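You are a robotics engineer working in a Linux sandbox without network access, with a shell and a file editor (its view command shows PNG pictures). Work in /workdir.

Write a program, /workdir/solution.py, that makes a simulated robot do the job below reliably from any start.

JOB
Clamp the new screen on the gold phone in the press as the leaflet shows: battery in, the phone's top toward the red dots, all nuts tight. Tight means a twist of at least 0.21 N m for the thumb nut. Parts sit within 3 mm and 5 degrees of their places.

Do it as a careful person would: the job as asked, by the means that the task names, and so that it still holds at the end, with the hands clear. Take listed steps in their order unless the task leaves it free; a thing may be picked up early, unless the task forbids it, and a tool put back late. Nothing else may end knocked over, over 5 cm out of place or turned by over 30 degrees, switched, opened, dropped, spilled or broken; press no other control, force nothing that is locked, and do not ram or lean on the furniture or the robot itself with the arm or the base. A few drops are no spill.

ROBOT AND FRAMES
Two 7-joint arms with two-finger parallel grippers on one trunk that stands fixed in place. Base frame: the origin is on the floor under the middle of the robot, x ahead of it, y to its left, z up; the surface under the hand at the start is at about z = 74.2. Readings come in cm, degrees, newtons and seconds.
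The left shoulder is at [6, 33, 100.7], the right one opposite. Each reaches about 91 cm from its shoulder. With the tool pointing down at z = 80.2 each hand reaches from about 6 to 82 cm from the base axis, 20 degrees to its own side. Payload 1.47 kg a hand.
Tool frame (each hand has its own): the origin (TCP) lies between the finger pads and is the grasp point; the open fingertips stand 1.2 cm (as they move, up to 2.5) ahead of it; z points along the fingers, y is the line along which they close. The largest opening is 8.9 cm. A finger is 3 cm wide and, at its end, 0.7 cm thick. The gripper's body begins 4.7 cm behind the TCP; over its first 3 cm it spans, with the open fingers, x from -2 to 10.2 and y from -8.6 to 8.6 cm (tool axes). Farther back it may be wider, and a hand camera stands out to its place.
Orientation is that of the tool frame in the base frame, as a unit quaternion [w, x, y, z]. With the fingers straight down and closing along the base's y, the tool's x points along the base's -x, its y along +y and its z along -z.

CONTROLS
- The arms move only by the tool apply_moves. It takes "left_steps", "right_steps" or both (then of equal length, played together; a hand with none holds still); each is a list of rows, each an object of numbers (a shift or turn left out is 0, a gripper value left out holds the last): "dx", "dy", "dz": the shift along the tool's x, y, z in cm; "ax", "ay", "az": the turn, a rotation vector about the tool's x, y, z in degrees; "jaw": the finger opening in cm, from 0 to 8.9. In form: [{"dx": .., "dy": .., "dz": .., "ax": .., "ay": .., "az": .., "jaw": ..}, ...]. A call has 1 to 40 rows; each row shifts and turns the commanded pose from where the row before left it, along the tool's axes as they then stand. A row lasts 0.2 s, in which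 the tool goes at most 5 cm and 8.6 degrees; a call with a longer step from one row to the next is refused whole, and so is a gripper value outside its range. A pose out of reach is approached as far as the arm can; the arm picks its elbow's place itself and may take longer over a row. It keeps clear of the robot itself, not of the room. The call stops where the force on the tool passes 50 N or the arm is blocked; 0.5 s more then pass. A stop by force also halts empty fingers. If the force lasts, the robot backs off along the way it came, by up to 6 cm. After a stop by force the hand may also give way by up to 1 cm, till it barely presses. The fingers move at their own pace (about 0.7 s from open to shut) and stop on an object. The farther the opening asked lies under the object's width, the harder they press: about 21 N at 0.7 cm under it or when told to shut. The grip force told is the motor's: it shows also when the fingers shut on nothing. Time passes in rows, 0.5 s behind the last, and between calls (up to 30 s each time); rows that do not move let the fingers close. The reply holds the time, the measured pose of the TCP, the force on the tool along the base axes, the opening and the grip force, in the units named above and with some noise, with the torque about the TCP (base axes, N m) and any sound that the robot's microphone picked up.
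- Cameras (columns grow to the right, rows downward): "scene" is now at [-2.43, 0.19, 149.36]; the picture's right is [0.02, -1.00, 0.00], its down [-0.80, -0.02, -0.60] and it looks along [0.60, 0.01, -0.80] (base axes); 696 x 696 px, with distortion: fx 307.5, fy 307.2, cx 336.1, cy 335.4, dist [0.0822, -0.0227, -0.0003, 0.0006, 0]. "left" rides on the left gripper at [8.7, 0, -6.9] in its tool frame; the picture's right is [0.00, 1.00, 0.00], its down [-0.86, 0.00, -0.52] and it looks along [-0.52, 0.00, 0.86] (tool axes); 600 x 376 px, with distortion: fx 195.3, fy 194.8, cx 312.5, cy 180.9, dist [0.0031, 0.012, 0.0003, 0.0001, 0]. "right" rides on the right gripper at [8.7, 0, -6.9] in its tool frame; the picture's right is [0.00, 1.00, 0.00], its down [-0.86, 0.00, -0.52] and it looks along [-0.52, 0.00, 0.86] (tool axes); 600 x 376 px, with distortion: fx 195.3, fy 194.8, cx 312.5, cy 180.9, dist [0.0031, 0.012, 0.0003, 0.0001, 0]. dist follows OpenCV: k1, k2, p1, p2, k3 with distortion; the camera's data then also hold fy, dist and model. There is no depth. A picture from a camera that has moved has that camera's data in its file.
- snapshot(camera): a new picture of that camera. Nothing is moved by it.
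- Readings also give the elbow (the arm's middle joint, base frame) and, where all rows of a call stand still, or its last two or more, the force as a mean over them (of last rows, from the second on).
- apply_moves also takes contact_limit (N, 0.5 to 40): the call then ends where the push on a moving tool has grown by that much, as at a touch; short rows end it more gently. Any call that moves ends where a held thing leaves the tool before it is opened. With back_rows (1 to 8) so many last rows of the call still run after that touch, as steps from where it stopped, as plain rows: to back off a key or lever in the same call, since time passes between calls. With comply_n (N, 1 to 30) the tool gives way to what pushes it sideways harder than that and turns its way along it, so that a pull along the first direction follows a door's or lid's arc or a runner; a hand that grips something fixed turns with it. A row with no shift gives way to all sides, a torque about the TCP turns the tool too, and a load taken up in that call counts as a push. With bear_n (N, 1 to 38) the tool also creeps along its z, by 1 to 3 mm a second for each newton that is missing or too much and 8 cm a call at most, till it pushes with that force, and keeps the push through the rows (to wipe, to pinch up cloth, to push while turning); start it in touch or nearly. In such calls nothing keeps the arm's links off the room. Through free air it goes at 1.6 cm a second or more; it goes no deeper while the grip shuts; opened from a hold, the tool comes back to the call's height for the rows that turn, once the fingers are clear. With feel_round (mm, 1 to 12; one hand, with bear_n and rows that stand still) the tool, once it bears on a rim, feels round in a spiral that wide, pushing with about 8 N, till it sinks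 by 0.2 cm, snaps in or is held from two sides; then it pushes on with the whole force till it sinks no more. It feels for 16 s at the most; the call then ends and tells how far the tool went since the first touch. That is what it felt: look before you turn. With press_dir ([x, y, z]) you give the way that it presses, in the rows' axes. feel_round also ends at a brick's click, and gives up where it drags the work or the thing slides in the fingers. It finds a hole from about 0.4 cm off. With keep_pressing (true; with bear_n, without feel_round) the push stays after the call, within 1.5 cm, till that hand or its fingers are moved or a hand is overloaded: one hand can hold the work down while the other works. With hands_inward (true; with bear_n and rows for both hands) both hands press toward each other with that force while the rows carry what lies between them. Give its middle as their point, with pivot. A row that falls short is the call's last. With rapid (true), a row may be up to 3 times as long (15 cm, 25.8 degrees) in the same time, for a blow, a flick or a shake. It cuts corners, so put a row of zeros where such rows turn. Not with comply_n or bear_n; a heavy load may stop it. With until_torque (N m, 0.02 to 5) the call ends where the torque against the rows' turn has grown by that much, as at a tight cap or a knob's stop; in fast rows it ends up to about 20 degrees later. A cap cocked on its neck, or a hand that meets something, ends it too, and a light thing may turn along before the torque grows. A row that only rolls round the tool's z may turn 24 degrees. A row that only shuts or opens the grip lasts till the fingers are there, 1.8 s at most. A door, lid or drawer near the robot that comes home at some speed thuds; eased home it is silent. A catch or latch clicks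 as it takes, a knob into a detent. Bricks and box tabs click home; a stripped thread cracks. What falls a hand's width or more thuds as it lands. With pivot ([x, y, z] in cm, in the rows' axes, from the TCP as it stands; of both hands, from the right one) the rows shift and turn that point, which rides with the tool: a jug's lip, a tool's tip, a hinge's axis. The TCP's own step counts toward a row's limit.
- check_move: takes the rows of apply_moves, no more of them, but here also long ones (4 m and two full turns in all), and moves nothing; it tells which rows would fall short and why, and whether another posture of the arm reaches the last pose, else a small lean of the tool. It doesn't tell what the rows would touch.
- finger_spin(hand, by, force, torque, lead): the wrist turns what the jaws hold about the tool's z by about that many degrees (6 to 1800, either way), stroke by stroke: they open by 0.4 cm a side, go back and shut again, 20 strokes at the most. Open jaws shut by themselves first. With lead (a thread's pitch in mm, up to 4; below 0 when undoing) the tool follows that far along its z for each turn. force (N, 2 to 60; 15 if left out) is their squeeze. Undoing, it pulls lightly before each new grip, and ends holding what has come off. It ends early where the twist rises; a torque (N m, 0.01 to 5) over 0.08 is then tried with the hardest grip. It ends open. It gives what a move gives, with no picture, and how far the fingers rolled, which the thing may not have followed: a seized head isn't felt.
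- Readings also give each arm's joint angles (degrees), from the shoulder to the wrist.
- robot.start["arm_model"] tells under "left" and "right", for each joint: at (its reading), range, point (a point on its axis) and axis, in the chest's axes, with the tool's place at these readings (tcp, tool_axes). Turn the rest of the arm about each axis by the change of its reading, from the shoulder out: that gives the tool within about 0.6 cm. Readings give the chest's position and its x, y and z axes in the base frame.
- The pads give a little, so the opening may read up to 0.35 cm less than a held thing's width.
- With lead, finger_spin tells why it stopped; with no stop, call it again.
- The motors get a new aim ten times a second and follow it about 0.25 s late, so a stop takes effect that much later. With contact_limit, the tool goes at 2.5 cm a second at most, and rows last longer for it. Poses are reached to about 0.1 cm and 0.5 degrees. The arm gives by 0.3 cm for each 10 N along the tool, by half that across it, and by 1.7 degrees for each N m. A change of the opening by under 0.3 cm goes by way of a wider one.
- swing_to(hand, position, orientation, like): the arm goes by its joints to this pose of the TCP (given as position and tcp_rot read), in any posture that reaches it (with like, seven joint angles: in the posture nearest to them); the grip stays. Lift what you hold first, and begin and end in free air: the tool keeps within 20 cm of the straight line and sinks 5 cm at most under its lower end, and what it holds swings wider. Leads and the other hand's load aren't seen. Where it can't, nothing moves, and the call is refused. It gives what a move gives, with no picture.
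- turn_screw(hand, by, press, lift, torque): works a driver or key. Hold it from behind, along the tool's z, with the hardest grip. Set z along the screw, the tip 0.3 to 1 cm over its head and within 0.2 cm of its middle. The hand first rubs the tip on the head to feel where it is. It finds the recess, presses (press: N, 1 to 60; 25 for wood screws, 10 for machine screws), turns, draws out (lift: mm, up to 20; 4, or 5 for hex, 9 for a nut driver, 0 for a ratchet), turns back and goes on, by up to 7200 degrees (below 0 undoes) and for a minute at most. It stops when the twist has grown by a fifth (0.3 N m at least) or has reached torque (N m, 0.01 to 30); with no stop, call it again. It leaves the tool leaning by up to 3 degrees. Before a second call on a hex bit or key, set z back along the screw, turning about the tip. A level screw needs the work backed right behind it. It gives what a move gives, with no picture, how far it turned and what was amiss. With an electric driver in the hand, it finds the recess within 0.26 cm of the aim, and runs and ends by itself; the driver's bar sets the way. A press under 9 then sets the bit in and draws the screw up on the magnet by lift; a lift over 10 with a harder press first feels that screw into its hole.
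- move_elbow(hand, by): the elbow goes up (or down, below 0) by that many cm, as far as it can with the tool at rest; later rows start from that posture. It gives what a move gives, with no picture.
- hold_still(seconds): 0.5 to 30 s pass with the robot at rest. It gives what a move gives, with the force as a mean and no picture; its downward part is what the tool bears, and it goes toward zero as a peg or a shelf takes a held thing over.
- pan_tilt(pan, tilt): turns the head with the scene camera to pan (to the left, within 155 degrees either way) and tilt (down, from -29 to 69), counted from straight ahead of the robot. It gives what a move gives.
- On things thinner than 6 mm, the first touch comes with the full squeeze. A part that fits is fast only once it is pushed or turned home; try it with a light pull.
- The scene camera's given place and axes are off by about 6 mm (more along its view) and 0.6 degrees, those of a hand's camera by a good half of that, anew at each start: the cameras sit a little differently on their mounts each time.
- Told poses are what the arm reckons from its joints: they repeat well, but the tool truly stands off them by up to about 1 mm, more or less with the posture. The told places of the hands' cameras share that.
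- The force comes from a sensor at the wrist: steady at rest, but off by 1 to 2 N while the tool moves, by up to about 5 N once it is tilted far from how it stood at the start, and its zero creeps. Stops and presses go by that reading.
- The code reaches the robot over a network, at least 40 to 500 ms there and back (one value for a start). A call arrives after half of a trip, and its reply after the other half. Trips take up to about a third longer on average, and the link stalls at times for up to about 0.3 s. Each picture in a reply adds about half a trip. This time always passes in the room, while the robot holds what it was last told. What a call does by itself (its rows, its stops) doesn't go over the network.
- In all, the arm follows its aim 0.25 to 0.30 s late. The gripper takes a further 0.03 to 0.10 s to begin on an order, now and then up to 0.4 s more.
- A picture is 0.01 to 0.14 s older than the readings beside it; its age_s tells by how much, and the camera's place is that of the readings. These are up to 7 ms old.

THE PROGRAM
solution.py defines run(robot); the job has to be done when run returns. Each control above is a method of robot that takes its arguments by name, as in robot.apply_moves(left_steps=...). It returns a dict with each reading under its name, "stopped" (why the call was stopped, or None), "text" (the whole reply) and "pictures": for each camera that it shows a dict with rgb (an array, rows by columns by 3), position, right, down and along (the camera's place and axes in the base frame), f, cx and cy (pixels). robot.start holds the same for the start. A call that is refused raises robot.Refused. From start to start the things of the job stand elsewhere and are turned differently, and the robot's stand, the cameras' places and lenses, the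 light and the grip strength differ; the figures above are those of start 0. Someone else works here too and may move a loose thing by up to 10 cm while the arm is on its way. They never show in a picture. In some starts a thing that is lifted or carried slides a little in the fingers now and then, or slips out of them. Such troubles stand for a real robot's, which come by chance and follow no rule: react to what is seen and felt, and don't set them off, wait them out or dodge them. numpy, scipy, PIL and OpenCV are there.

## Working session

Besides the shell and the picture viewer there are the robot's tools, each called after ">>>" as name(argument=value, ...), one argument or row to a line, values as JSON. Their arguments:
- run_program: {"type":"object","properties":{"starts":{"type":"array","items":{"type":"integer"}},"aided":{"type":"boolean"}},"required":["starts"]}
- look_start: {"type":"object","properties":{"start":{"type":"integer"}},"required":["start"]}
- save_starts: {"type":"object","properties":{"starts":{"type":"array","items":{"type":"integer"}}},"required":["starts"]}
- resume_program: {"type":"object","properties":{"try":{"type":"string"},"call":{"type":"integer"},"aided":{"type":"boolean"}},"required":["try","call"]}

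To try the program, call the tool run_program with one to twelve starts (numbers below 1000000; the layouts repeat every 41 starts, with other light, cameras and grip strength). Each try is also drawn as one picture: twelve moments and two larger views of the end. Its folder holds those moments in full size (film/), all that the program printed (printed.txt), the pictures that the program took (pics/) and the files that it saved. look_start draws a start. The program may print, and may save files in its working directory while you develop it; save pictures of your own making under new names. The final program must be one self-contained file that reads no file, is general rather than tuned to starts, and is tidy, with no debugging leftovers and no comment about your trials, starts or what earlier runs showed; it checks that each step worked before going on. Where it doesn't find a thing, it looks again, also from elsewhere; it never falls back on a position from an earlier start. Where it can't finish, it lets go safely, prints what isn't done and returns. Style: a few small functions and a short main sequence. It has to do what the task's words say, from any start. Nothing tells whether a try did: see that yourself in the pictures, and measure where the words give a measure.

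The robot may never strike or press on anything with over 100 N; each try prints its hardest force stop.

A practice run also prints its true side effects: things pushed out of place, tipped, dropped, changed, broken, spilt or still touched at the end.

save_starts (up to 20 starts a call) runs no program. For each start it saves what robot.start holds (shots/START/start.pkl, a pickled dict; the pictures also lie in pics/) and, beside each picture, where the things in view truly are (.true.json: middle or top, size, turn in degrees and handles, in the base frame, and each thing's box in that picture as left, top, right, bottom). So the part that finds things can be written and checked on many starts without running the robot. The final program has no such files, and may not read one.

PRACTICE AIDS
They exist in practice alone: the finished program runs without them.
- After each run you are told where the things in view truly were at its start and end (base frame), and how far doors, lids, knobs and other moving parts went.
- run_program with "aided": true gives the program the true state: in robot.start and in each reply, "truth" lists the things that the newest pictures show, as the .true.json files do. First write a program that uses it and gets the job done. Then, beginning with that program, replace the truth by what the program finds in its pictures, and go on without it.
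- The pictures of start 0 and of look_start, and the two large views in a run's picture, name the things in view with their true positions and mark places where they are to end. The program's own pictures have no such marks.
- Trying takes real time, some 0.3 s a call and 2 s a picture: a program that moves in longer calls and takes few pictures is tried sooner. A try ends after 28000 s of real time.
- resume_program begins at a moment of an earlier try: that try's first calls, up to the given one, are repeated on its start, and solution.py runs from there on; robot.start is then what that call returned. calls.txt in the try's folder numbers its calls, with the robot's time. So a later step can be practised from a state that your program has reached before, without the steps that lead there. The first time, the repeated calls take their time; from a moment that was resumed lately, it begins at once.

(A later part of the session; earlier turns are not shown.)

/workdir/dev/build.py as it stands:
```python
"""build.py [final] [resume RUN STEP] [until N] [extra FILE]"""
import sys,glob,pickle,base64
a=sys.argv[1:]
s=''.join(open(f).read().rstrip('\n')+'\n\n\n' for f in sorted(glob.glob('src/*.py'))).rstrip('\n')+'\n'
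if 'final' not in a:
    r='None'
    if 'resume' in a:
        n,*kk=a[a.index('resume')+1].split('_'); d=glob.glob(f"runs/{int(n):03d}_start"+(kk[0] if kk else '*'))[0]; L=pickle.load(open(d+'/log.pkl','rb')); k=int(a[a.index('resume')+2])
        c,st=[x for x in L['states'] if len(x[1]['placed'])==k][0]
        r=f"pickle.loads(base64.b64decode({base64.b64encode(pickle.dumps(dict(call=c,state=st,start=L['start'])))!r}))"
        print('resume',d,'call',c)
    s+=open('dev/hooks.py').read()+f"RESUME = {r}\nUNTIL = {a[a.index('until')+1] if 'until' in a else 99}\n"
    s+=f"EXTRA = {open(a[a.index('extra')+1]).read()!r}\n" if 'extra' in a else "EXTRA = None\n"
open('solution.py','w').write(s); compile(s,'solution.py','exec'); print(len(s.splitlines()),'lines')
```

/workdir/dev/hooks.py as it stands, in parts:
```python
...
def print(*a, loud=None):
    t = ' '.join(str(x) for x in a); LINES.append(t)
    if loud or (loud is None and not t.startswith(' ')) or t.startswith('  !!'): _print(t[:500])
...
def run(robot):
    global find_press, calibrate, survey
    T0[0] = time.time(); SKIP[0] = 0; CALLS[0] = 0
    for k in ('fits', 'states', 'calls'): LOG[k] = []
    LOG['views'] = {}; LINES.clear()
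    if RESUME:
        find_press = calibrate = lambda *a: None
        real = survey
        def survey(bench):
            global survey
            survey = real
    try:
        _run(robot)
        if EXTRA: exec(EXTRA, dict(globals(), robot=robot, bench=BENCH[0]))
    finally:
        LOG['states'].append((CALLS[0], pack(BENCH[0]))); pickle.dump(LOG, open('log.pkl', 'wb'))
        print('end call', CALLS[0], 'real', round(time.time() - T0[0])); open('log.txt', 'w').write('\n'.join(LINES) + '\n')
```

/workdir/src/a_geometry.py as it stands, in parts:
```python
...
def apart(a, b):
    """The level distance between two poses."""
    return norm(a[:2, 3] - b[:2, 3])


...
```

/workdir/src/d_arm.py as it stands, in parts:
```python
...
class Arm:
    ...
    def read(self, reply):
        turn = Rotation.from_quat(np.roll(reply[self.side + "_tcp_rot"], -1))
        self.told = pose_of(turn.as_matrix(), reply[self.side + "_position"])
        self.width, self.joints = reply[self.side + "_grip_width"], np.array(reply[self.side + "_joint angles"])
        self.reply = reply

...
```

>>> run_program(
  starts=[2,3,5,6,9,12,15,19],
)

```text
start 2: the program crashed; ended at 9 s after 6 calls; force stops 0; side effects: none; picture: runs/016_start2/film.png
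truly, at the start (base frame, cm): end stop middle [51.8, -17.6, 75.3], turned -40.0 degrees; end stop middle [46.3, 3.0, 75.1], turned -126.0 degrees; silicone pad middle [53.3, 17.4, 75.7], turned -99.0 degrees; silicone pad middle [69.1, 14.9, 75.7], turned -99.0 degrees; open phone middle [54.7, 26.3, 75.7], turned -99.0 degrees; flat battery pack middle [56.1, 35.1, 75.6], turned -99.0 degrees; new screen middle [70.5, 23.8, 75.6], turned -99.0 degrees; press plate middle [71.9, 32.7, 76.0], turned -99.0 degrees; clamp bar middle [37.8, -20.5, 74.6], turned -8.0 degrees; clamp bar middle [74.8, -9.5, 74.8], turned -80.0 degrees; rubber buffer middle [51.2, -33.6, 74.7], turned 173.0 degrees; rubber buffer middle [56.6, -35.3, 74.7], turned 8.0 degrees; rubber buffer middle [56.3, -26.5, 74.7], turned 117.0 degrees; rubber buffer middle [35.2, -26.5, 74.5], turned 135.0 degrees; thumb nut middle [64.7, -28.4, 74.9], turned 77.0 degrees; thumb nut middle [60.9, -14.4, 74.9], turned 37.0 degrees
truly, at the end (base frame, cm): end stop middle [51.8, -17.6, 75.3], turned -40.0 degrees; end stop middle [46.3, 3.0, 75.1], turned -126.0 degrees; silicone pad middle [53.3, 17.4, 75.7], turned -99.0 degrees; silicone pad middle [69.1, 14.9, 75.7], turned -99.0 degrees; open phone middle [54.7, 26.3, 75.7], turned -99.0 degrees; flat battery pack middle [56.1, 35.1, 75.6], turned -99.0 degrees; new screen middle [70.5, 23.8, 75.6], turned -99.0 degrees; press plate middle [71.9, 32.7, 76.0], turned -99.0 degrees; clamp bar middle [37.8, -20.5, 74.6], turned -8.0 degrees; clamp bar middle [74.8, -9.5, 74.8], turned -80.0 degrees; rubber buffer middle [51.2, -33.6, 74.7], turned 173.0 degrees; rubber buffer middle [56.6, -35.3, 74.7], turned 8.0 degrees; rubber buffer middle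 [56.3, -26.5, 74.7], turned 117.0 degrees; rubber buffer middle [35.2, -26.5, 74.5], turned 135.0 degrees; thumb nut middle [64.7, -28.4, 74.9], turned 77.0 degrees; thumb nut middle [60.9, -14.4, 74.9], turned 37.0 degrees
end call 6 real 13
Traceback (most recent call last):
  File "solution.py", line 1173, in run
    _run(robot)
    ~~~~^^^^^^^
  File "solution.py", line 1069, in run
    calibrate(bench, arm)
    ~~~~~~~~~^^^^^^^^^^^^
  File "solution.py", line 1130, in wrapped
    try: r = f(*a, **kw)
             ~^^^^^^^^^^
  File "solution.py", line 659, in calibrate
    travel(bench, arm, hand_at(x, y, z, bearing + turn, tilt))
    ~~~~~~^^^^^^^^^^^^^^^^^^^^^^^^^^^^^^^^^^^^^^^^^^^^^^^^^^^^
  File "solution.py", line 601, in travel
    travel(bench, other, other.home)
    ~~~~~~^^^^^^^^^^^^^^^^^^^^^^^^^^
  File "solution.py", line 601, in travel
    travel(bench, other, other.home)
    ~~~~~~^^^^^^^^^^^^^^^^^^^^^^^^^^
  File "solution.py", line 601, in travel
    travel(bench, other, other.home)
    ~~~~~~^^^^^^^^^^^^^^^^^^^^^^^^^^
  File "solution.py", line 600, in travel
    if other is not arm and apart(other.pose, other.home) > 2:
                                  ^^^^^^^^^^
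  File "solution.py", line 425, in pose
    return inv(self.origin) @ self.told
           ~~~^^^^^^^^^^^^^
RecursionError: maximum recursion depth exceeded

start 3: the program crashed; ended at 12 s after 6 calls; force stops 0; side effects: none; picture: runs/016_start3/film.png
truly, at the start (base frame, cm): end stop middle [58.1, -26.6, 75.3], turned -102.0 degrees; end stop middle [44.1, -4.0, 75.3], turned -170.0 degrees; silicone pad middle [54.4, 11.4, 75.7], turned -92.0 degrees; silicone pad middle [70.4, 10.9, 75.7], turned -92.0 degrees; open phone middle [54.7, 20.4, 75.8], turned -92.0 degrees; flat battery pack middle [55.0, 29.4, 75.7], turned -92.0 degrees; new screen middle [70.7, 19.9, 75.6], turned -92.0 degrees; press plate middle [71.0, 28.9, 76.0], turned -92.0 degrees; clamp bar middle [77.6, -46.5, 74.8], turned -6.0 degrees; clamp bar middle [70.5, -21.6, 74.8], turned -83.0 degrees; rubber buffer middle [46.9, -29.0, 74.7], turned -70.0 degrees; rubber buffer middle [52.2, -15.2, 74.7], turned -17.0 degrees; rubber buffer middle [45.4, -15.0, 74.7], turned -134.0 degrees; rubber buffer middle [83.5, -32.4, 74.5], turned 80.0 degrees; thumb nut middle [35.6, -14.8, 74.7], turned 81.0 degrees; thumb nut middle [65.2, -44.4, 74.9], turned -161.0 degrees
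truly, at the end (base frame, cm): end stop middle [58.1, -26.6, 75.3], turned -102.0 degrees; end stop middle [44.1, -4.0, 75.3], turned -170.0 degrees; silicone pad middle [54.4, 11.4, 75.7], turned -92.0 degrees; silicone pad middle [70.4, 10.9, 75.7], turned -92.0 degrees; open phone middle [54.7, 20.4, 75.8], turned -92.0 degrees; flat battery pack middle [55.0, 29.4, 75.7], turned -92.0 degrees; new screen middle [70.7, 19.9, 75.6], turned -92.0 degrees; press plate middle [71.0, 28.9, 76.0], turned -92.0 degrees; clamp bar middle [77.6, -46.5, 74.8], turned -6.0 degrees; clamp bar middle [70.5, -21.6, 74.8], turned -83.0 degrees; rubber buffer middle [46.9, -29.0, 74.7], turned -70.0 degrees; rubber buffer middle [52.2, -15.2, 74.7], turned -17.0 degrees; rubber buffer middle [45.4, -15.0, 74.7], turned -134.0 degrees; rubber buffer middle [83.5, -32.4, 74.5], turned 80.0 degrees; thumb nut middle [35.6, -14.8, 74.7], turned 81.0 degrees; thumb nut middle [65.2, -44.4, 74.9], turned -161.0 degrees
end call 6 real 13
Traceback (most recent call last):
  File "solution.py", line 1173, in run
    _run(robot)
    ~~~~^^^^^^^
  File "solution.py", line 1069, in run
    calibrate(bench, arm)
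    ~~~~~~~~~^^^^^^^^^^^^
  File "solution.py", line 1130, in wrapped
    try: r = f(*a, **kw)
             ~^^^^^^^^^^
  File "solution.py", line 659, in calibrate
    travel(bench, arm, hand_at(x, y, z, bearing + turn, tilt))
    ~~~~~~^^^^^^^^^^^^^^^^^^^^^^^^^^^^^^^^^^^^^^^^^^^^^^^^^^^^
  File "solution.py", line 601, in travel
    travel(bench, other, other.home)
    ~~~~~~^^^^^^^^^^^^^^^^^^^^^^^^^^
  File "solution.py", line 601, in travel
    travel(bench, other, other.home)
    ~~~~~~^^^^^^^^^^^^^^^^^^^^^^^^^^
  File "solution.py", line 601, in travel
    travel(bench, other, other.home)
    ~~~~~~^^^^^^^^^^^^^^^^^^^^^^^^^^
  File "solution.py", line 600, in travel
    if other is not arm and apart(other.pose, other.home) > 2:
                                  ^^^^^^^^^^
  File "solution.py", line 425, in pose
    return inv(self.origin) @ self.told
           ~~~^^^^^^^^^^^^^
RecursionError: maximum recursion depth exceeded

start 5: the program crashed; ended at 11 s after 6 calls; force stops 0; side effects: none; picture: runs/016_start5/film.png
truly, at the start (base frame, cm): end stop middle [48.8, -21.0, 75.3], turned -157.0 degrees; end stop middle [45.7, -10.7, 75.1], turned 27.0 degrees; silicone pad middle [50.7, 15.1, 75.7], turned -79.0 degrees; silicone pad middle [66.3, 18.3, 75.7], turned -78.0 degrees; open phone middle [48.9, 23.9, 75.7], turned -79.0 degrees; flat battery pack middle [47.1, 32.7, 75.6], turned -78.0 degrees; new screen middle [64.5, 27.1, 75.6], turned -78.0 degrees; press plate middle [62.8, 35.9, 76.0], turned -78.0 degrees; clamp bar middle [62.6, -18.5, 74.8], turned 98.0 degrees; clamp bar middle [71.6, -31.3, 74.8], turned 35.0 degrees; rubber buffer middle [43.7, -35.6, 74.5], turned 149.0 degrees; rubber buffer middle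 [84.4, -31.3, 74.5], turned 45.0 degrees; rubber buffer middle [52.3, 7.9, 74.7], turned -28.0 degrees; rubber buffer middle [79.7, -13.2, 74.7], turned 5.0 degrees; thumb nut middle [55.9, -9.2, 74.9], turned 99.0 degrees; thumb nut middle [70.3, -17.6, 74.9], turned -21.0 degrees
truly, at the end (base frame, cm): end stop middle [48.8, -21.0, 75.3], turned -157.0 degrees; end stop middle [45.7, -10.7, 75.1], turned 27.0 degrees; silicone pad middle [50.7, 15.1, 75.7], turned -79.0 degrees; silicone pad middle [66.3, 18.3, 75.7], turned -78.0 degrees; open phone middle [48.9, 23.9, 75.7], turned -79.0 degrees; flat battery pack middle [47.1, 32.7, 75.6], turned -78.0 degrees; new screen middle [64.5, 27.1, 75.6], turned -78.0 degrees; press plate middle [62.8, 35.9, 76.0], turned -78.0 degrees; clamp bar middle [62.6, -18.5, 74.8], turned 98.0 degrees; clamp bar middle [71.6, -31.3, 74.8], turned 35.0 degrees; rubber buffer middle [43.7, -35.6, 74.5], turned 149.0 degrees; rubber buffer middle [84.4, -31.3, 74.5], turned 45.0 degrees; rubber buffer middle [52.3, 7.9, 74.7], turned -28.0 degrees; rubber buffer middle [79.7, -13.2, 74.7], turned 5.0 degrees; thumb nut middle [55.9, -9.2, 74.9], turned 99.0 degrees; thumb nut middle [70.3, -17.6, 74.9], turned -21.0 degrees
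end call 6 real 13
Traceback (most recent call last):
  File "solution.py", line 1173, in run
    _run(robot)
    ~~~~^^^^^^^
  File "solution.py", line 1069, in run
    calibrate(bench, arm)
    ~~~~~~~~~^^^^^^^^^^^^
  File "solution.py", line 1130, in wrapped
    try: r = f(*a, **kw)
             ~^^^^^^^^^^
  File "solution.py", line 659, in calibrate
    travel(bench, arm, hand_at(x, y, z, bearing + turn, tilt))
    ~~~~~~^^^^^^^^^^^^^^^^^^^^^^^^^^^^^^^^^^^^^^^^^^^^^^^^^^^^
  File "solution.py", line 601, in travel
    travel(bench, other, other.home)
    ~~~~~~^^^^^^^^^^^^^^^^^^^^^^^^^^
  File "solution.py", line 601, in travel
    travel(bench, other, other.home)
    ~~~~~~^^^^^^^^^^^^^^^^^^^^^^^^^^
  File "solution.py", line 601, in travel
    travel(bench, other, other.home)
    ~~~~~~^^^^^^^^^^^^^^^^^^^^^^^^^^
  File "solution.py", line 600, in travel
    if other is not arm and apart(other.pose, other.home) > 2:
                                  ^^^^^^^^^^
  File "solution.py", line 425, in pose
    return inv(self.origin) @ self.told
           ~~~^^^^^^^^^^^^^
RecursionError: maximum recursion depth exceeded

start 6: the program crashed; ended at 10 s after 6 calls; force stops 0; side effects: none; picture: runs/016_start6/film.png
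truly, at the start (base frame, cm): end stop middle [51.9, -19.2, 75.3], turned -87.0 degrees; end stop middle [62.5, -22.5, 75.3], turned -21.0 degrees; silicone pad middle [42.3, 29.7, 75.6], turned -83.0 degrees; silicone pad middle [58.2, 31.5, 75.7], turned -83.0 degrees; open phone middle [41.3, 38.6, 75.7], turned -83.0 degrees; flat battery pack middle [40.3, 47.6, 75.6], turned -83.0 degrees; new screen middle [57.2, 40.5, 75.6], turned -83.0 degrees; press plate middle [56.1, 49.4, 76.0], turned -83.0 degrees; clamp bar middle [66.3, 2.6, 74.8], turned -125.0 degrees; clamp bar middle [27.9, 0.3, 74.6], turned -109.0 degrees; rubber buffer middle [41.3, 9.9, 74.5], turned 112.0 degrees; rubber buffer middle [57.1, -3.3, 74.7], turned 138.0 degrees; rubber buffer middle [42.6, -8.5, 74.5], turned -127.0 degrees; rubber buffer middle [43.7, 2.8, 74.5], turned 142.0 degrees; thumb nut middle [67.1, -11.5, 74.9], turned 165.0 degrees; thumb nut middle [59.2, -9.6, 74.9], turned 33.0 degrees
truly, at the end (base frame, cm): end stop middle [51.9, -19.2, 75.3], turned -87.0 degrees; end stop middle [62.5, -22.5, 75.3], turned -21.0 degrees; silicone pad middle [42.3, 29.7, 75.6], turned -83.0 degrees; silicone pad middle [58.2, 31.5, 75.7], turned -83.0 degrees; open phone middle [41.3, 38.6, 75.7], turned -83.0 degrees; flat battery pack middle [40.3, 47.6, 75.6], turned -83.0 degrees; new screen middle [57.2, 40.5, 75.6], turned -83.0 degrees; press plate middle [56.1, 49.4, 76.0], turned -83.0 degrees; clamp bar middle [66.3, 2.6, 74.8], turned -125.0 degrees; clamp bar middle [27.9, 0.3, 74.6], turned -109.0 degrees; rubber buffer middle [41.3, 9.9, 74.5], turned 112.0 degrees; rubber buffer middle [57.1, -3.3, 74.7], turned 138.0 degrees; rubber buffer middle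 [42.6, -8.5, 74.5], turned -127.0 degrees; rubber buffer middle [43.7, 2.8, 74.5], turned 142.0 degrees; thumb nut middle [67.1, -11.5, 74.9], turned 165.0 degrees; thumb nut middle [59.2, -9.6, 74.9], turned 33.0 degrees
end call 6 real 13
Traceback (most recent call last):
  File "solution.py", line 1173, in run
    _run(robot)
    ~~~~^^^^^^^
  File "solution.py", line 1069, in run
    calibrate(bench, arm)
    ~~~~~~~~~^^^^^^^^^^^^
  File "solution.py", line 1130, in wrapped
    try: r = f(*a, **kw)
             ~^^^^^^^^^^
  File "solution.py", line 659, in calibrate
    travel(bench, arm, hand_at(x, y, z, bearing + turn, tilt))
    ~~~~~~^^^^^^^^^^^^^^^^^^^^^^^^^^^^^^^^^^^^^^^^^^^^^^^^^^^^
  File "solution.py", line 601, in travel
    travel(bench, other, other.home)
    ~~~~~~^^^^^^^^^^^^^^^^^^^^^^^^^^
  File "solution.py", line 601, in travel
    travel(bench, other, other.home)
    ~~~~~~^^^^^^^^^^^^^^^^^^^^^^^^^^
  File "solution.py", line 601, in travel
    travel(bench, other, other.home)
    ~~~~~~^^^^^^^^^^^^^^^^^^^^^^^^^^
  File "solution.py", line 600, in travel
    if other is not arm and apart(other.pose, other.home) > 2:
                                  ^^^^^^^^^^
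  File "solution.py", line 425, in pose
    return inv(self.origin) @ self.told
           ~~~^^^^^^^^^^^^^
RecursionError: maximum recursion depth exceeded

start 9: the program crashed; ended at 9 s after 6 calls; force stops 0; side effects: none; picture: runs/016_start9/film.png
truly, at the start (base frame, cm): end stop middle [86.5, -25.6, 75.1], turned -131.0 degrees; end stop middle [61.6, -18.7, 75.3], turned -129.0 degrees; silicone pad middle [47.9, 20.5, 75.7], turned -77.0 degrees; silicone pad middle [63.5, 24.0, 75.7], turned -77.0 degrees; open phone middle [46.0, 29.2, 75.7], turned -77.0 degrees; flat battery pack middle [44.0, 38.0, 75.6], turned -77.0 degrees; new screen middle [61.6, 32.8, 75.6], turned -77.0 degrees; press plate middle [59.6, 41.5, 76.0], turned -77.0 degrees; clamp bar middle [69.5, -3.5, 74.8], turned 76.0 degrees; clamp bar middle [70.4, -18.6, 74.8], turned 113.0 degrees; rubber buffer middle [37.4, 6.4, 74.5], turned -131.0 degrees; rubber buffer middle [69.1, -31.9, 74.7], turned 39.0 degrees; rubber buffer middle [41.5, -0.7, 74.5], turned 143.0 degrees; rubber buffer middle [77.5, -23.3, 74.7], turned -9.0 degrees; thumb nut middle [63.2, -29.0, 74.9], turned 116.0 degrees; thumb nut middle [62.8, -6.1, 74.9], turned 47.0 degrees
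truly, at the end (base frame, cm): end stop middle [86.5, -25.6, 75.1], turned -131.0 degrees; end stop middle [61.6, -18.7, 75.3], turned -129.0 degrees; silicone pad middle [47.9, 20.5, 75.7], turned -77.0 degrees; silicone pad middle [63.5, 24.0, 75.7], turned -77.0 degrees; open phone middle [46.0, 29.2, 75.7], turned -77.0 degrees; flat battery pack middle [44.0, 38.0, 75.6], turned -77.0 degrees; new screen middle [61.6, 32.8, 75.6], turned -77.0 degrees; press plate middle [59.6, 41.5, 76.0], turned -77.0 degrees; clamp bar middle [69.5, -3.5, 74.8], turned 76.0 degrees; clamp bar middle [70.4, -18.6, 74.8], turned 113.0 degrees; rubber buffer middle [37.4, 6.4, 74.5], turned -131.0 degrees; rubber buffer middle [69.1, -31.9, 74.7], turned 39.0 degrees; rubber buffer middle [41.5, -0.7, 74.5], turned 143.0 degrees; rubber buffer middle [77.5, -23.3, 74.7], turned -9.0 degrees; thumb nut middle [63.2, -29.0, 74.9], turned 116.0 degrees; thumb nut middle [62.8, -6.1, 74.9], turned 47.0 degrees
end call 6 real 13
Traceback (most recent call last):
  File "solution.py", line 1173, in run
    _run(robot)
    ~~~~^^^^^^^
  File "solution.py", line 1069, in run
    calibrate(bench, arm)
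    ~~~~~~~~~^^^^^^^^^^^^
  File "solution.py", line 1130, in wrapped
    try: r = f(*a, **kw)
             ~^^^^^^^^^^
  File "solution.py", line 659, in calibrate
    travel(bench, arm, hand_at(x, y, z, bearing + turn, tilt))
    ~~~~~~^^^^^^^^^^^^^^^^^^^^^^^^^^^^^^^^^^^^^^^^^^^^^^^^^^^^
  File "solution.py", line 601, in travel
    travel(bench, other, other.home)
    ~~~~~~^^^^^^^^^^^^^^^^^^^^^^^^^^
  File "solution.py", line 601, in travel
    travel(bench, other, other.home)
    ~~~~~~^^^^^^^^^^^^^^^^^^^^^^^^^^
  File "solution.py", line 601, in travel
    travel(bench, other, other.home)
    ~~~~~~^^^^^^^^^^^^^^^^^^^^^^^^^^
  File "solution.py", line 600, in travel
    if other is not arm and apart(other.pose, other.home) > 2:
                                  ^^^^^^^^^^
  File "solution.py", line 425, in pose
    return inv(self.origin) @ self.told
           ~~~^^^^^^^^^^^^^
RecursionError: maximum recursion depth exceeded

start 12: the program crashed; ended at 9 s after 6 calls; force stops 0; side effects: none; picture: runs/016_start12/film.png
truly, at the start (base frame, cm): end stop middle [49.1, -2.4, 75.3], turned 77.0 degrees; end stop middle [42.3, -24.7, 75.3], turned 175.0 degrees; silicone pad middle [46.9, 22.0, 75.7], turned -80.0 degrees; silicone pad middle [62.6, 24.8, 75.7], turned -80.0 degrees; open phone middle [45.3, 30.9, 75.7], turned -80.0 degrees; flat battery pack middle [43.7, 39.7, 75.6], turned -80.0 degrees; new screen middle [61.0, 33.6, 75.6], turned -80.0 degrees; press plate middle [59.5, 42.5, 76.0], turned -80.0 degrees; clamp bar middle [78.7, -20.7, 74.8], turned -159.0 degrees; clamp bar middle [65.8, -5.9, 74.8], turned -58.0 degrees; rubber buffer middle [41.4, 5.7, 74.5], turned 143.0 degrees; rubber buffer middle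 [88.8, -18.7, 74.5], turned 119.0 degrees; rubber buffer middle [55.8, -3.7, 74.7], turned -136.0 degrees; rubber buffer middle [59.0, -20.1, 74.7], turned 150.0 degrees; thumb nut middle [71.8, 6.5, 74.9], turned -133.0 degrees; thumb nut middle [38.9, -7.7, 74.7], turned 3.0 degrees
truly, at the end (base frame, cm): end stop middle [49.1, -2.4, 75.3], turned 77.0 degrees; end stop middle [42.3, -24.7, 75.3], turned 175.0 degrees; silicone pad middle [46.9, 22.0, 75.7], turned -80.0 degrees; silicone pad middle [62.6, 24.8, 75.7], turned -80.0 degrees; open phone middle [45.3, 30.9, 75.7], turned -80.0 degrees; flat battery pack middle [43.7, 39.7, 75.6], turned -80.0 degrees; new screen middle [61.0, 33.6, 75.6], turned -80.0 degrees; press plate middle [59.5, 42.5, 76.0], turned -80.0 degrees; clamp bar middle [78.7, -20.7, 74.8], turned -159.0 degrees; clamp bar middle [65.8, -5.9, 74.8], turned -58.0 degrees; rubber buffer middle [41.4, 5.7, 74.5], turned 143.0 degrees; rubber buffer middle [88.8, -18.7, 74.5], turned 119.0 degrees; rubber buffer middle [55.8, -3.7, 74.7], turned -136.0 degrees; rubber buffer middle [59.0, -20.1, 74.7], turned 150.0 degrees; thumb nut middle [71.8, 6.5, 74.9], turned -133.0 degrees; thumb nut middle [38.9, -7.7, 74.7], turned 3.0 degrees
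end call 6 real 12
Traceback (most recent call last):
  File "solution.py", line 1173, in run
    _run(robot)
    ~~~~^^^^^^^
  File "solution.py", line 1069, in run
    calibrate(bench, arm)
    ~~~~~~~~~^^^^^^^^^^^^
  File "solution.py", line 1130, in wrapped
    try: r = f(*a, **kw)
             ~^^^^^^^^^^
  File "solution.py", line 659, in calibrate
    travel(bench, arm, hand_at(x, y, z, bearing + turn, tilt))
    ~~~~~~^^^^^^^^^^^^^^^^^^^^^^^^^^^^^^^^^^^^^^^^^^^^^^^^^^^^
  File "solution.py", line 601, in travel
    travel(bench, other, other.home)
    ~~~~~~^^^^^^^^^^^^^^^^^^^^^^^^^^
  File "solution.py", line 601, in travel
    travel(bench, other, other.home)
    ~~~~~~^^^^^^^^^^^^^^^^^^^^^^^^^^
  File "solution.py", line 601, in travel
    travel(bench, other, other.home)
    ~~~~~~^^^^^^^^^^^^^^^^^^^^^^^^^^
  File "solution.py", line 600, in travel
    if other is not arm and apart(other.pose, other.home) > 2:
                                  ^^^^^^^^^^
  File "solution.py", line 425, in pose
    return inv(self.origin) @ self.told
           ~~~^^^^^^^^^^^^^
RecursionError: maximum recursion depth exceeded

start 15: the program crashed; ended at 11 s after 6 calls; force stops 0; side effects: none; picture: runs/016_start15/film.png
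truly, at the start (base frame, cm): end stop middle [61.1, -5.3, 75.3], turned 169.0 degrees; end stop middle [81.7, -15.5, 75.3], turned 7.0 degrees; silicone pad middle [53.9, 23.2, 75.7], turned -88.0 degrees; silicone pad middle [69.9, 23.8, 75.7], turned -88.0 degrees; open phone middle [53.6, 32.2, 75.7], turned -88.0 degrees; flat battery pack middle [53.3, 41.2, 75.6], turned -88.0 degrees; new screen middle [69.5, 32.8, 75.6], turned -88.0 degrees; press plate middle [69.2, 41.8, 76.0], turned -88.0 degrees; clamp bar middle [38.8, -7.6, 74.6], turned -96.0 degrees; clamp bar middle [54.4, -19.6, 74.8], turned 33.0 degrees; rubber buffer middle [45.3, 6.7, 74.5], turned -43.0 degrees; rubber buffer middle [74.8, 6.7, 74.7], turned 124.0 degrees; rubber buffer middle [75.7, -28.5, 74.6], turned 155.0 degrees; rubber buffer middle [47.6, -1.9, 74.5], turned -179.0 degrees; thumb nut middle [67.1, -15.9, 74.9], turned -4.0 degrees; thumb nut middle [77.4, -9.4, 74.9], turned -78.0 degrees
truly, at the end (base frame, cm): end stop middle [61.1, -5.3, 75.3], turned 169.0 degrees; end stop middle [81.7, -15.5, 75.3], turned 7.0 degrees; silicone pad middle [53.9, 23.2, 75.7], turned -88.0 degrees; silicone pad middle [69.9, 23.8, 75.7], turned -88.0 degrees; open phone middle [53.6, 32.2, 75.7], turned -88.0 degrees; flat battery pack middle [53.3, 41.2, 75.6], turned -88.0 degrees; new screen middle [69.5, 32.8, 75.6], turned -88.0 degrees; press plate middle [69.2, 41.8, 76.0], turned -88.0 degrees; clamp bar middle [38.8, -7.6, 74.6], turned -96.0 degrees; clamp bar middle [54.4, -19.6, 74.8], turned 33.0 degrees; rubber buffer middle [45.3, 6.7, 74.5], turned -43.0 degrees; rubber buffer middle [74.8, 6.7, 74.7], turned 124.0 degrees; rubber buffer middle [75.7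, -28.5, 74.6], turned 155.0 degrees; rubber buffer middle [47.6, -1.9, 74.5], turned -179.0 degrees; thumb nut middle [67.1, -15.9, 74.9], turned -4.0 degrees; thumb nut middle [77.4, -9.4, 74.9], turned -78.0 degrees
end call 6 real 14
Traceback (most recent call last):
  File "solution.py", line 1173, in run
    _run(robot)
    ~~~~^^^^^^^
  File "solution.py", line 1069, in run
    calibrate(bench, arm)
    ~~~~~~~~~^^^^^^^^^^^^
  File "solution.py", line 1130, in wrapped
    try: r = f(*a, **kw)
             ~^^^^^^^^^^
  File "solution.py", line 659, in calibrate
    travel(bench, arm, hand_at(x, y, z, bearing + turn, tilt))
    ~~~~~~^^^^^^^^^^^^^^^^^^^^^^^^^^^^^^^^^^^^^^^^^^^^^^^^^^^^
  File "solution.py", line 601, in travel
    travel(bench, other, other.home)
    ~~~~~~^^^^^^^^^^^^^^^^^^^^^^^^^^
  File "solution.py", line 601, in travel
    travel(bench, other, other.home)
    ~~~~~~^^^^^^^^^^^^^^^^^^^^^^^^^^
  File "solution.py", line 601, in travel
    travel(bench, other, other.home)
    ~~~~~~^^^^^^^^^^^^^^^^^^^^^^^^^^
  File "solution.py", line 600, in travel
    if other is not arm and apart(other.pose, other.home) > 2:
                                  ^^^^^^^^^^
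  File "solution.py", line 425, in pose
    return inv(self.origin) @ self.told
           ~~~^^^^^^^^^^^^^
RecursionError: maximum recursion depth exceeded

start 19: the program crashed; ended at 9 s after 6 calls; force stops 0; side effects: none; picture: runs/016_start19/film.png
truly, at the start (base frame, cm): end stop middle [56.0, -8.5, 75.3], turned -43.0 degrees; end stop middle [61.9, -28.1, 75.3], turned -8.0 degrees; silicone pad middle [45.0, 21.7, 75.7], turned -109.0 degrees; silicone pad middle [60.1, 16.4, 75.7], turned -109.0 degrees; open phone middle [47.9, 30.2, 75.8], turned -109.0 degrees; flat battery pack middle [50.9, 38.7, 75.7], turned -109.0 degrees; new screen middle [63.0, 24.9, 75.6], turned -109.0 degrees; press plate middle [66.0, 33.4, 76.0], turned -109.0 degrees; clamp bar middle [64.7, -15.4, 74.8], turned -88.0 degrees; clamp bar middle [71.6, -17.6, 74.8], turned -92.0 degrees; rubber buffer middle [71.3, -3.8, 74.7], turned -33.0 degrees; rubber buffer middle [58.1, -34.1, 74.7], turned -47.0 degrees; rubber buffer middle [38.5, -2.2, 74.5], turned 18.0 degrees; rubber buffer middle [86.6, -21.8, 74.5], turned 163.0 degrees; thumb nut middle [52.5, -20.3, 74.9], turned -157.0 degrees; thumb nut middle [65.4, -4.4, 74.9], turned 122.0 degrees
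truly, at the end (base frame, cm): end stop middle [56.0, -8.5, 75.3], turned -43.0 degrees; end stop middle [61.9, -28.1, 75.3], turned -8.0 degrees; silicone pad middle [45.0, 21.7, 75.7], turned -109.0 degrees; silicone pad middle [60.1, 16.4, 75.7], turned -109.0 degrees; open phone middle [47.9, 30.2, 75.8], turned -109.0 degrees; flat battery pack middle [50.9, 38.7, 75.7], turned -109.0 degrees; new screen middle [63.0, 24.9, 75.6], turned -109.0 degrees; press plate middle [66.0, 33.4, 76.0], turned -109.0 degrees; clamp bar middle [64.7, -15.4, 74.8], turned -88.0 degrees; clamp bar middle [71.6, -17.6, 74.8], turned -92.0 degrees; rubber buffer middle [71.3, -3.8, 74.7], turned -33.0 degrees; rubber buffer middle [58.1, -34.1, 74.7], turned -47.0 degrees; rubber buffer middle [38.5, -2.2, 74.5], turned 18.0 degrees; rubber buffer middle [86.6, -21.8, 74.5], turned 163.0 degrees; thumb nut middle [52.5, -20.3, 74.9], turned -157.0 degrees; thumb nut middle [65.4, -4.4, 74.9], turned 122.0 degrees
end call 6 real 13
Traceback (most recent call last):
  File "solution.py", line 1173, in run
    _run(robot)
    ~~~~^^^^^^^
  File "solution.py", line 1069, in run
    calibrate(bench, arm)
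    ~~~~~~~~~^^^^^^^^^^^^
  File "solution.py", line 1130, in wrapped
    try: r = f(*a, **kw)
             ~^^^^^^^^^^
  File "solution.py", line 659, in calibrate
    travel(bench, arm, hand_at(x, y, z, bearing + turn, tilt))
    ~~~~~~^^^^^^^^^^^^^^^^^^^^^^^^^^^^^^^^^^^^^^^^^^^^^^^^^^^^
  File "solution.py", line 601, in travel
    travel(bench, other, other.home)
    ~~~~~~^^^^^^^^^^^^^^^^^^^^^^^^^^
  File "solution.py", line 601, in travel
    travel(bench, other, other.home)
    ~~~~~~^^^^^^^^^^^^^^^^^^^^^^^^^^
  File "solution.py", line 601, in travel
    travel(bench, other, other.home)
    ~~~~~~^^^^^^^^^^^^^^^^^^^^^^^^^^
  File "solution.py", line 600, in travel
    if other is not arm and apart(other.pose, other.home) > 2:
                                  ^^^^^^^^^^
  File "solution.py", line 425, in pose
    return inv(self.origin) @ self.told
           ~~~^^^^^^^^^^^^^
RecursionError: maximum recursion depth exceeded
```

```bash
cd /workdir && cat > dev/ed.py <<'E'
def sub(f,a,b,n=1):
    f={'a':'src/a_geometry.py','b':'src/b_models.py','c':'src/c_vision.py','d':'src/d_arm.py','e':'src/e_bench.py','f':'src/f_plan.py','g':'src/g_steps.py','h':'dev/hooks.py'}.get(f,f)
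    s=open(f).read(); assert a in s,(f,a); open(f,'w').write(s.replace(a,b) if n==0 else s.replace(a,b,n))
E
python - <<'E'
exec(open('dev/ed.py').read())
sub('e','''        if other is not arm and apart(other.pose, other.home) > 2:
''','''        if other is not arm and goal is not arm.home and apart(other.pose, other.home) > 2:
''')
sub('h','''    finally:
''','''    except Exception as e:
        tb = traceback.extract_tb(e.__traceback__)
        print('CRASH', repr(e), [(f.name, f.lineno) for f in tb][-6:])
    finally:
''')
E
python dev/build.py until 1
```

```text
1183 lines
```

>>> run_program(
  starts=[3],
)

```text
start 3: the program ran to its end; ended at 187 s after 79 calls; force stops 0; side effects: none; picture: runs/017_start3/film.png
truly, at the start (base frame, cm): end stop middle [58.1, -26.6, 75.3], turned -102.0 degrees; end stop middle [44.1, -4.0, 75.3], turned -170.0 degrees; silicone pad middle [54.4, 11.4, 75.7], turned -92.0 degrees; silicone pad middle [70.4, 10.9, 75.7], turned -92.0 degrees; open phone middle [54.7, 20.4, 75.8], turned -92.0 degrees; flat battery pack middle [55.0, 29.4, 75.7], turned -92.0 degrees; new screen middle [70.7, 19.9, 75.6], turned -92.0 degrees; press plate middle [71.0, 28.9, 76.0], turned -92.0 degrees; clamp bar middle [77.6, -46.5, 74.8], turned -6.0 degrees; clamp bar middle [70.5, -21.6, 74.8], turned -83.0 degrees; rubber buffer middle [46.9, -29.0, 74.7], turned -70.0 degrees; rubber buffer middle [52.2, -15.2, 74.7], turned -17.0 degrees; rubber buffer middle [45.4, -15.0, 74.7], turned -134.0 degrees; rubber buffer middle [83.5, -32.4, 74.5], turned 80.0 degrees; thumb nut middle [35.6, -14.8, 74.7], turned 81.0 degrees; thumb nut middle [65.2, -44.4, 74.9], turned -161.0 degrees
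truly, at the end (base frame, cm): end stop middle [58.1, -26.6, 75.3], turned -102.0 degrees; end stop middle [64.9, -5.4, 76.5], turned -90.0 degrees; silicone pad middle [54.4, 11.4, 75.7], turned -92.0 degrees; silicone pad middle [70.4, 10.9, 75.7], turned -92.0 degrees; open phone middle [54.7, 20.4, 75.8], turned -92.0 degrees; flat battery pack middle [55.0, 29.4, 75.7], turned -92.0 degrees; new screen middle [70.7, 19.9, 75.6], turned -92.0 degrees; press plate middle [71.0, 28.9, 76.0], turned -92.0 degrees; clamp bar middle [77.6, -46.5, 74.8], turned -6.0 degrees; clamp bar middle [70.5, -21.6, 74.8], turned -83.0 degrees; rubber buffer middle [46.9, -29.0, 74.7], turned -70.0 degrees; rubber buffer middle [52.2, -15.2, 74.7], turned -17.0 degrees; rubber buffer middle [45.4, -15.0, 74.7], turned -134.0 degrees; thumb nut middle [35.6, -14.8, 74.7], turned 81.0 degrees; thumb nut middle [65.2, -44.4, 74.9], turned -161.0 degrees; thumb nut middle [72.1, -0.1, 74.9], turned -156.0 degrees
The job is not done: until
end call 79 real 225
```

```bash
cd /workdir && python dev/build.py
```

```text
1183 lines
```

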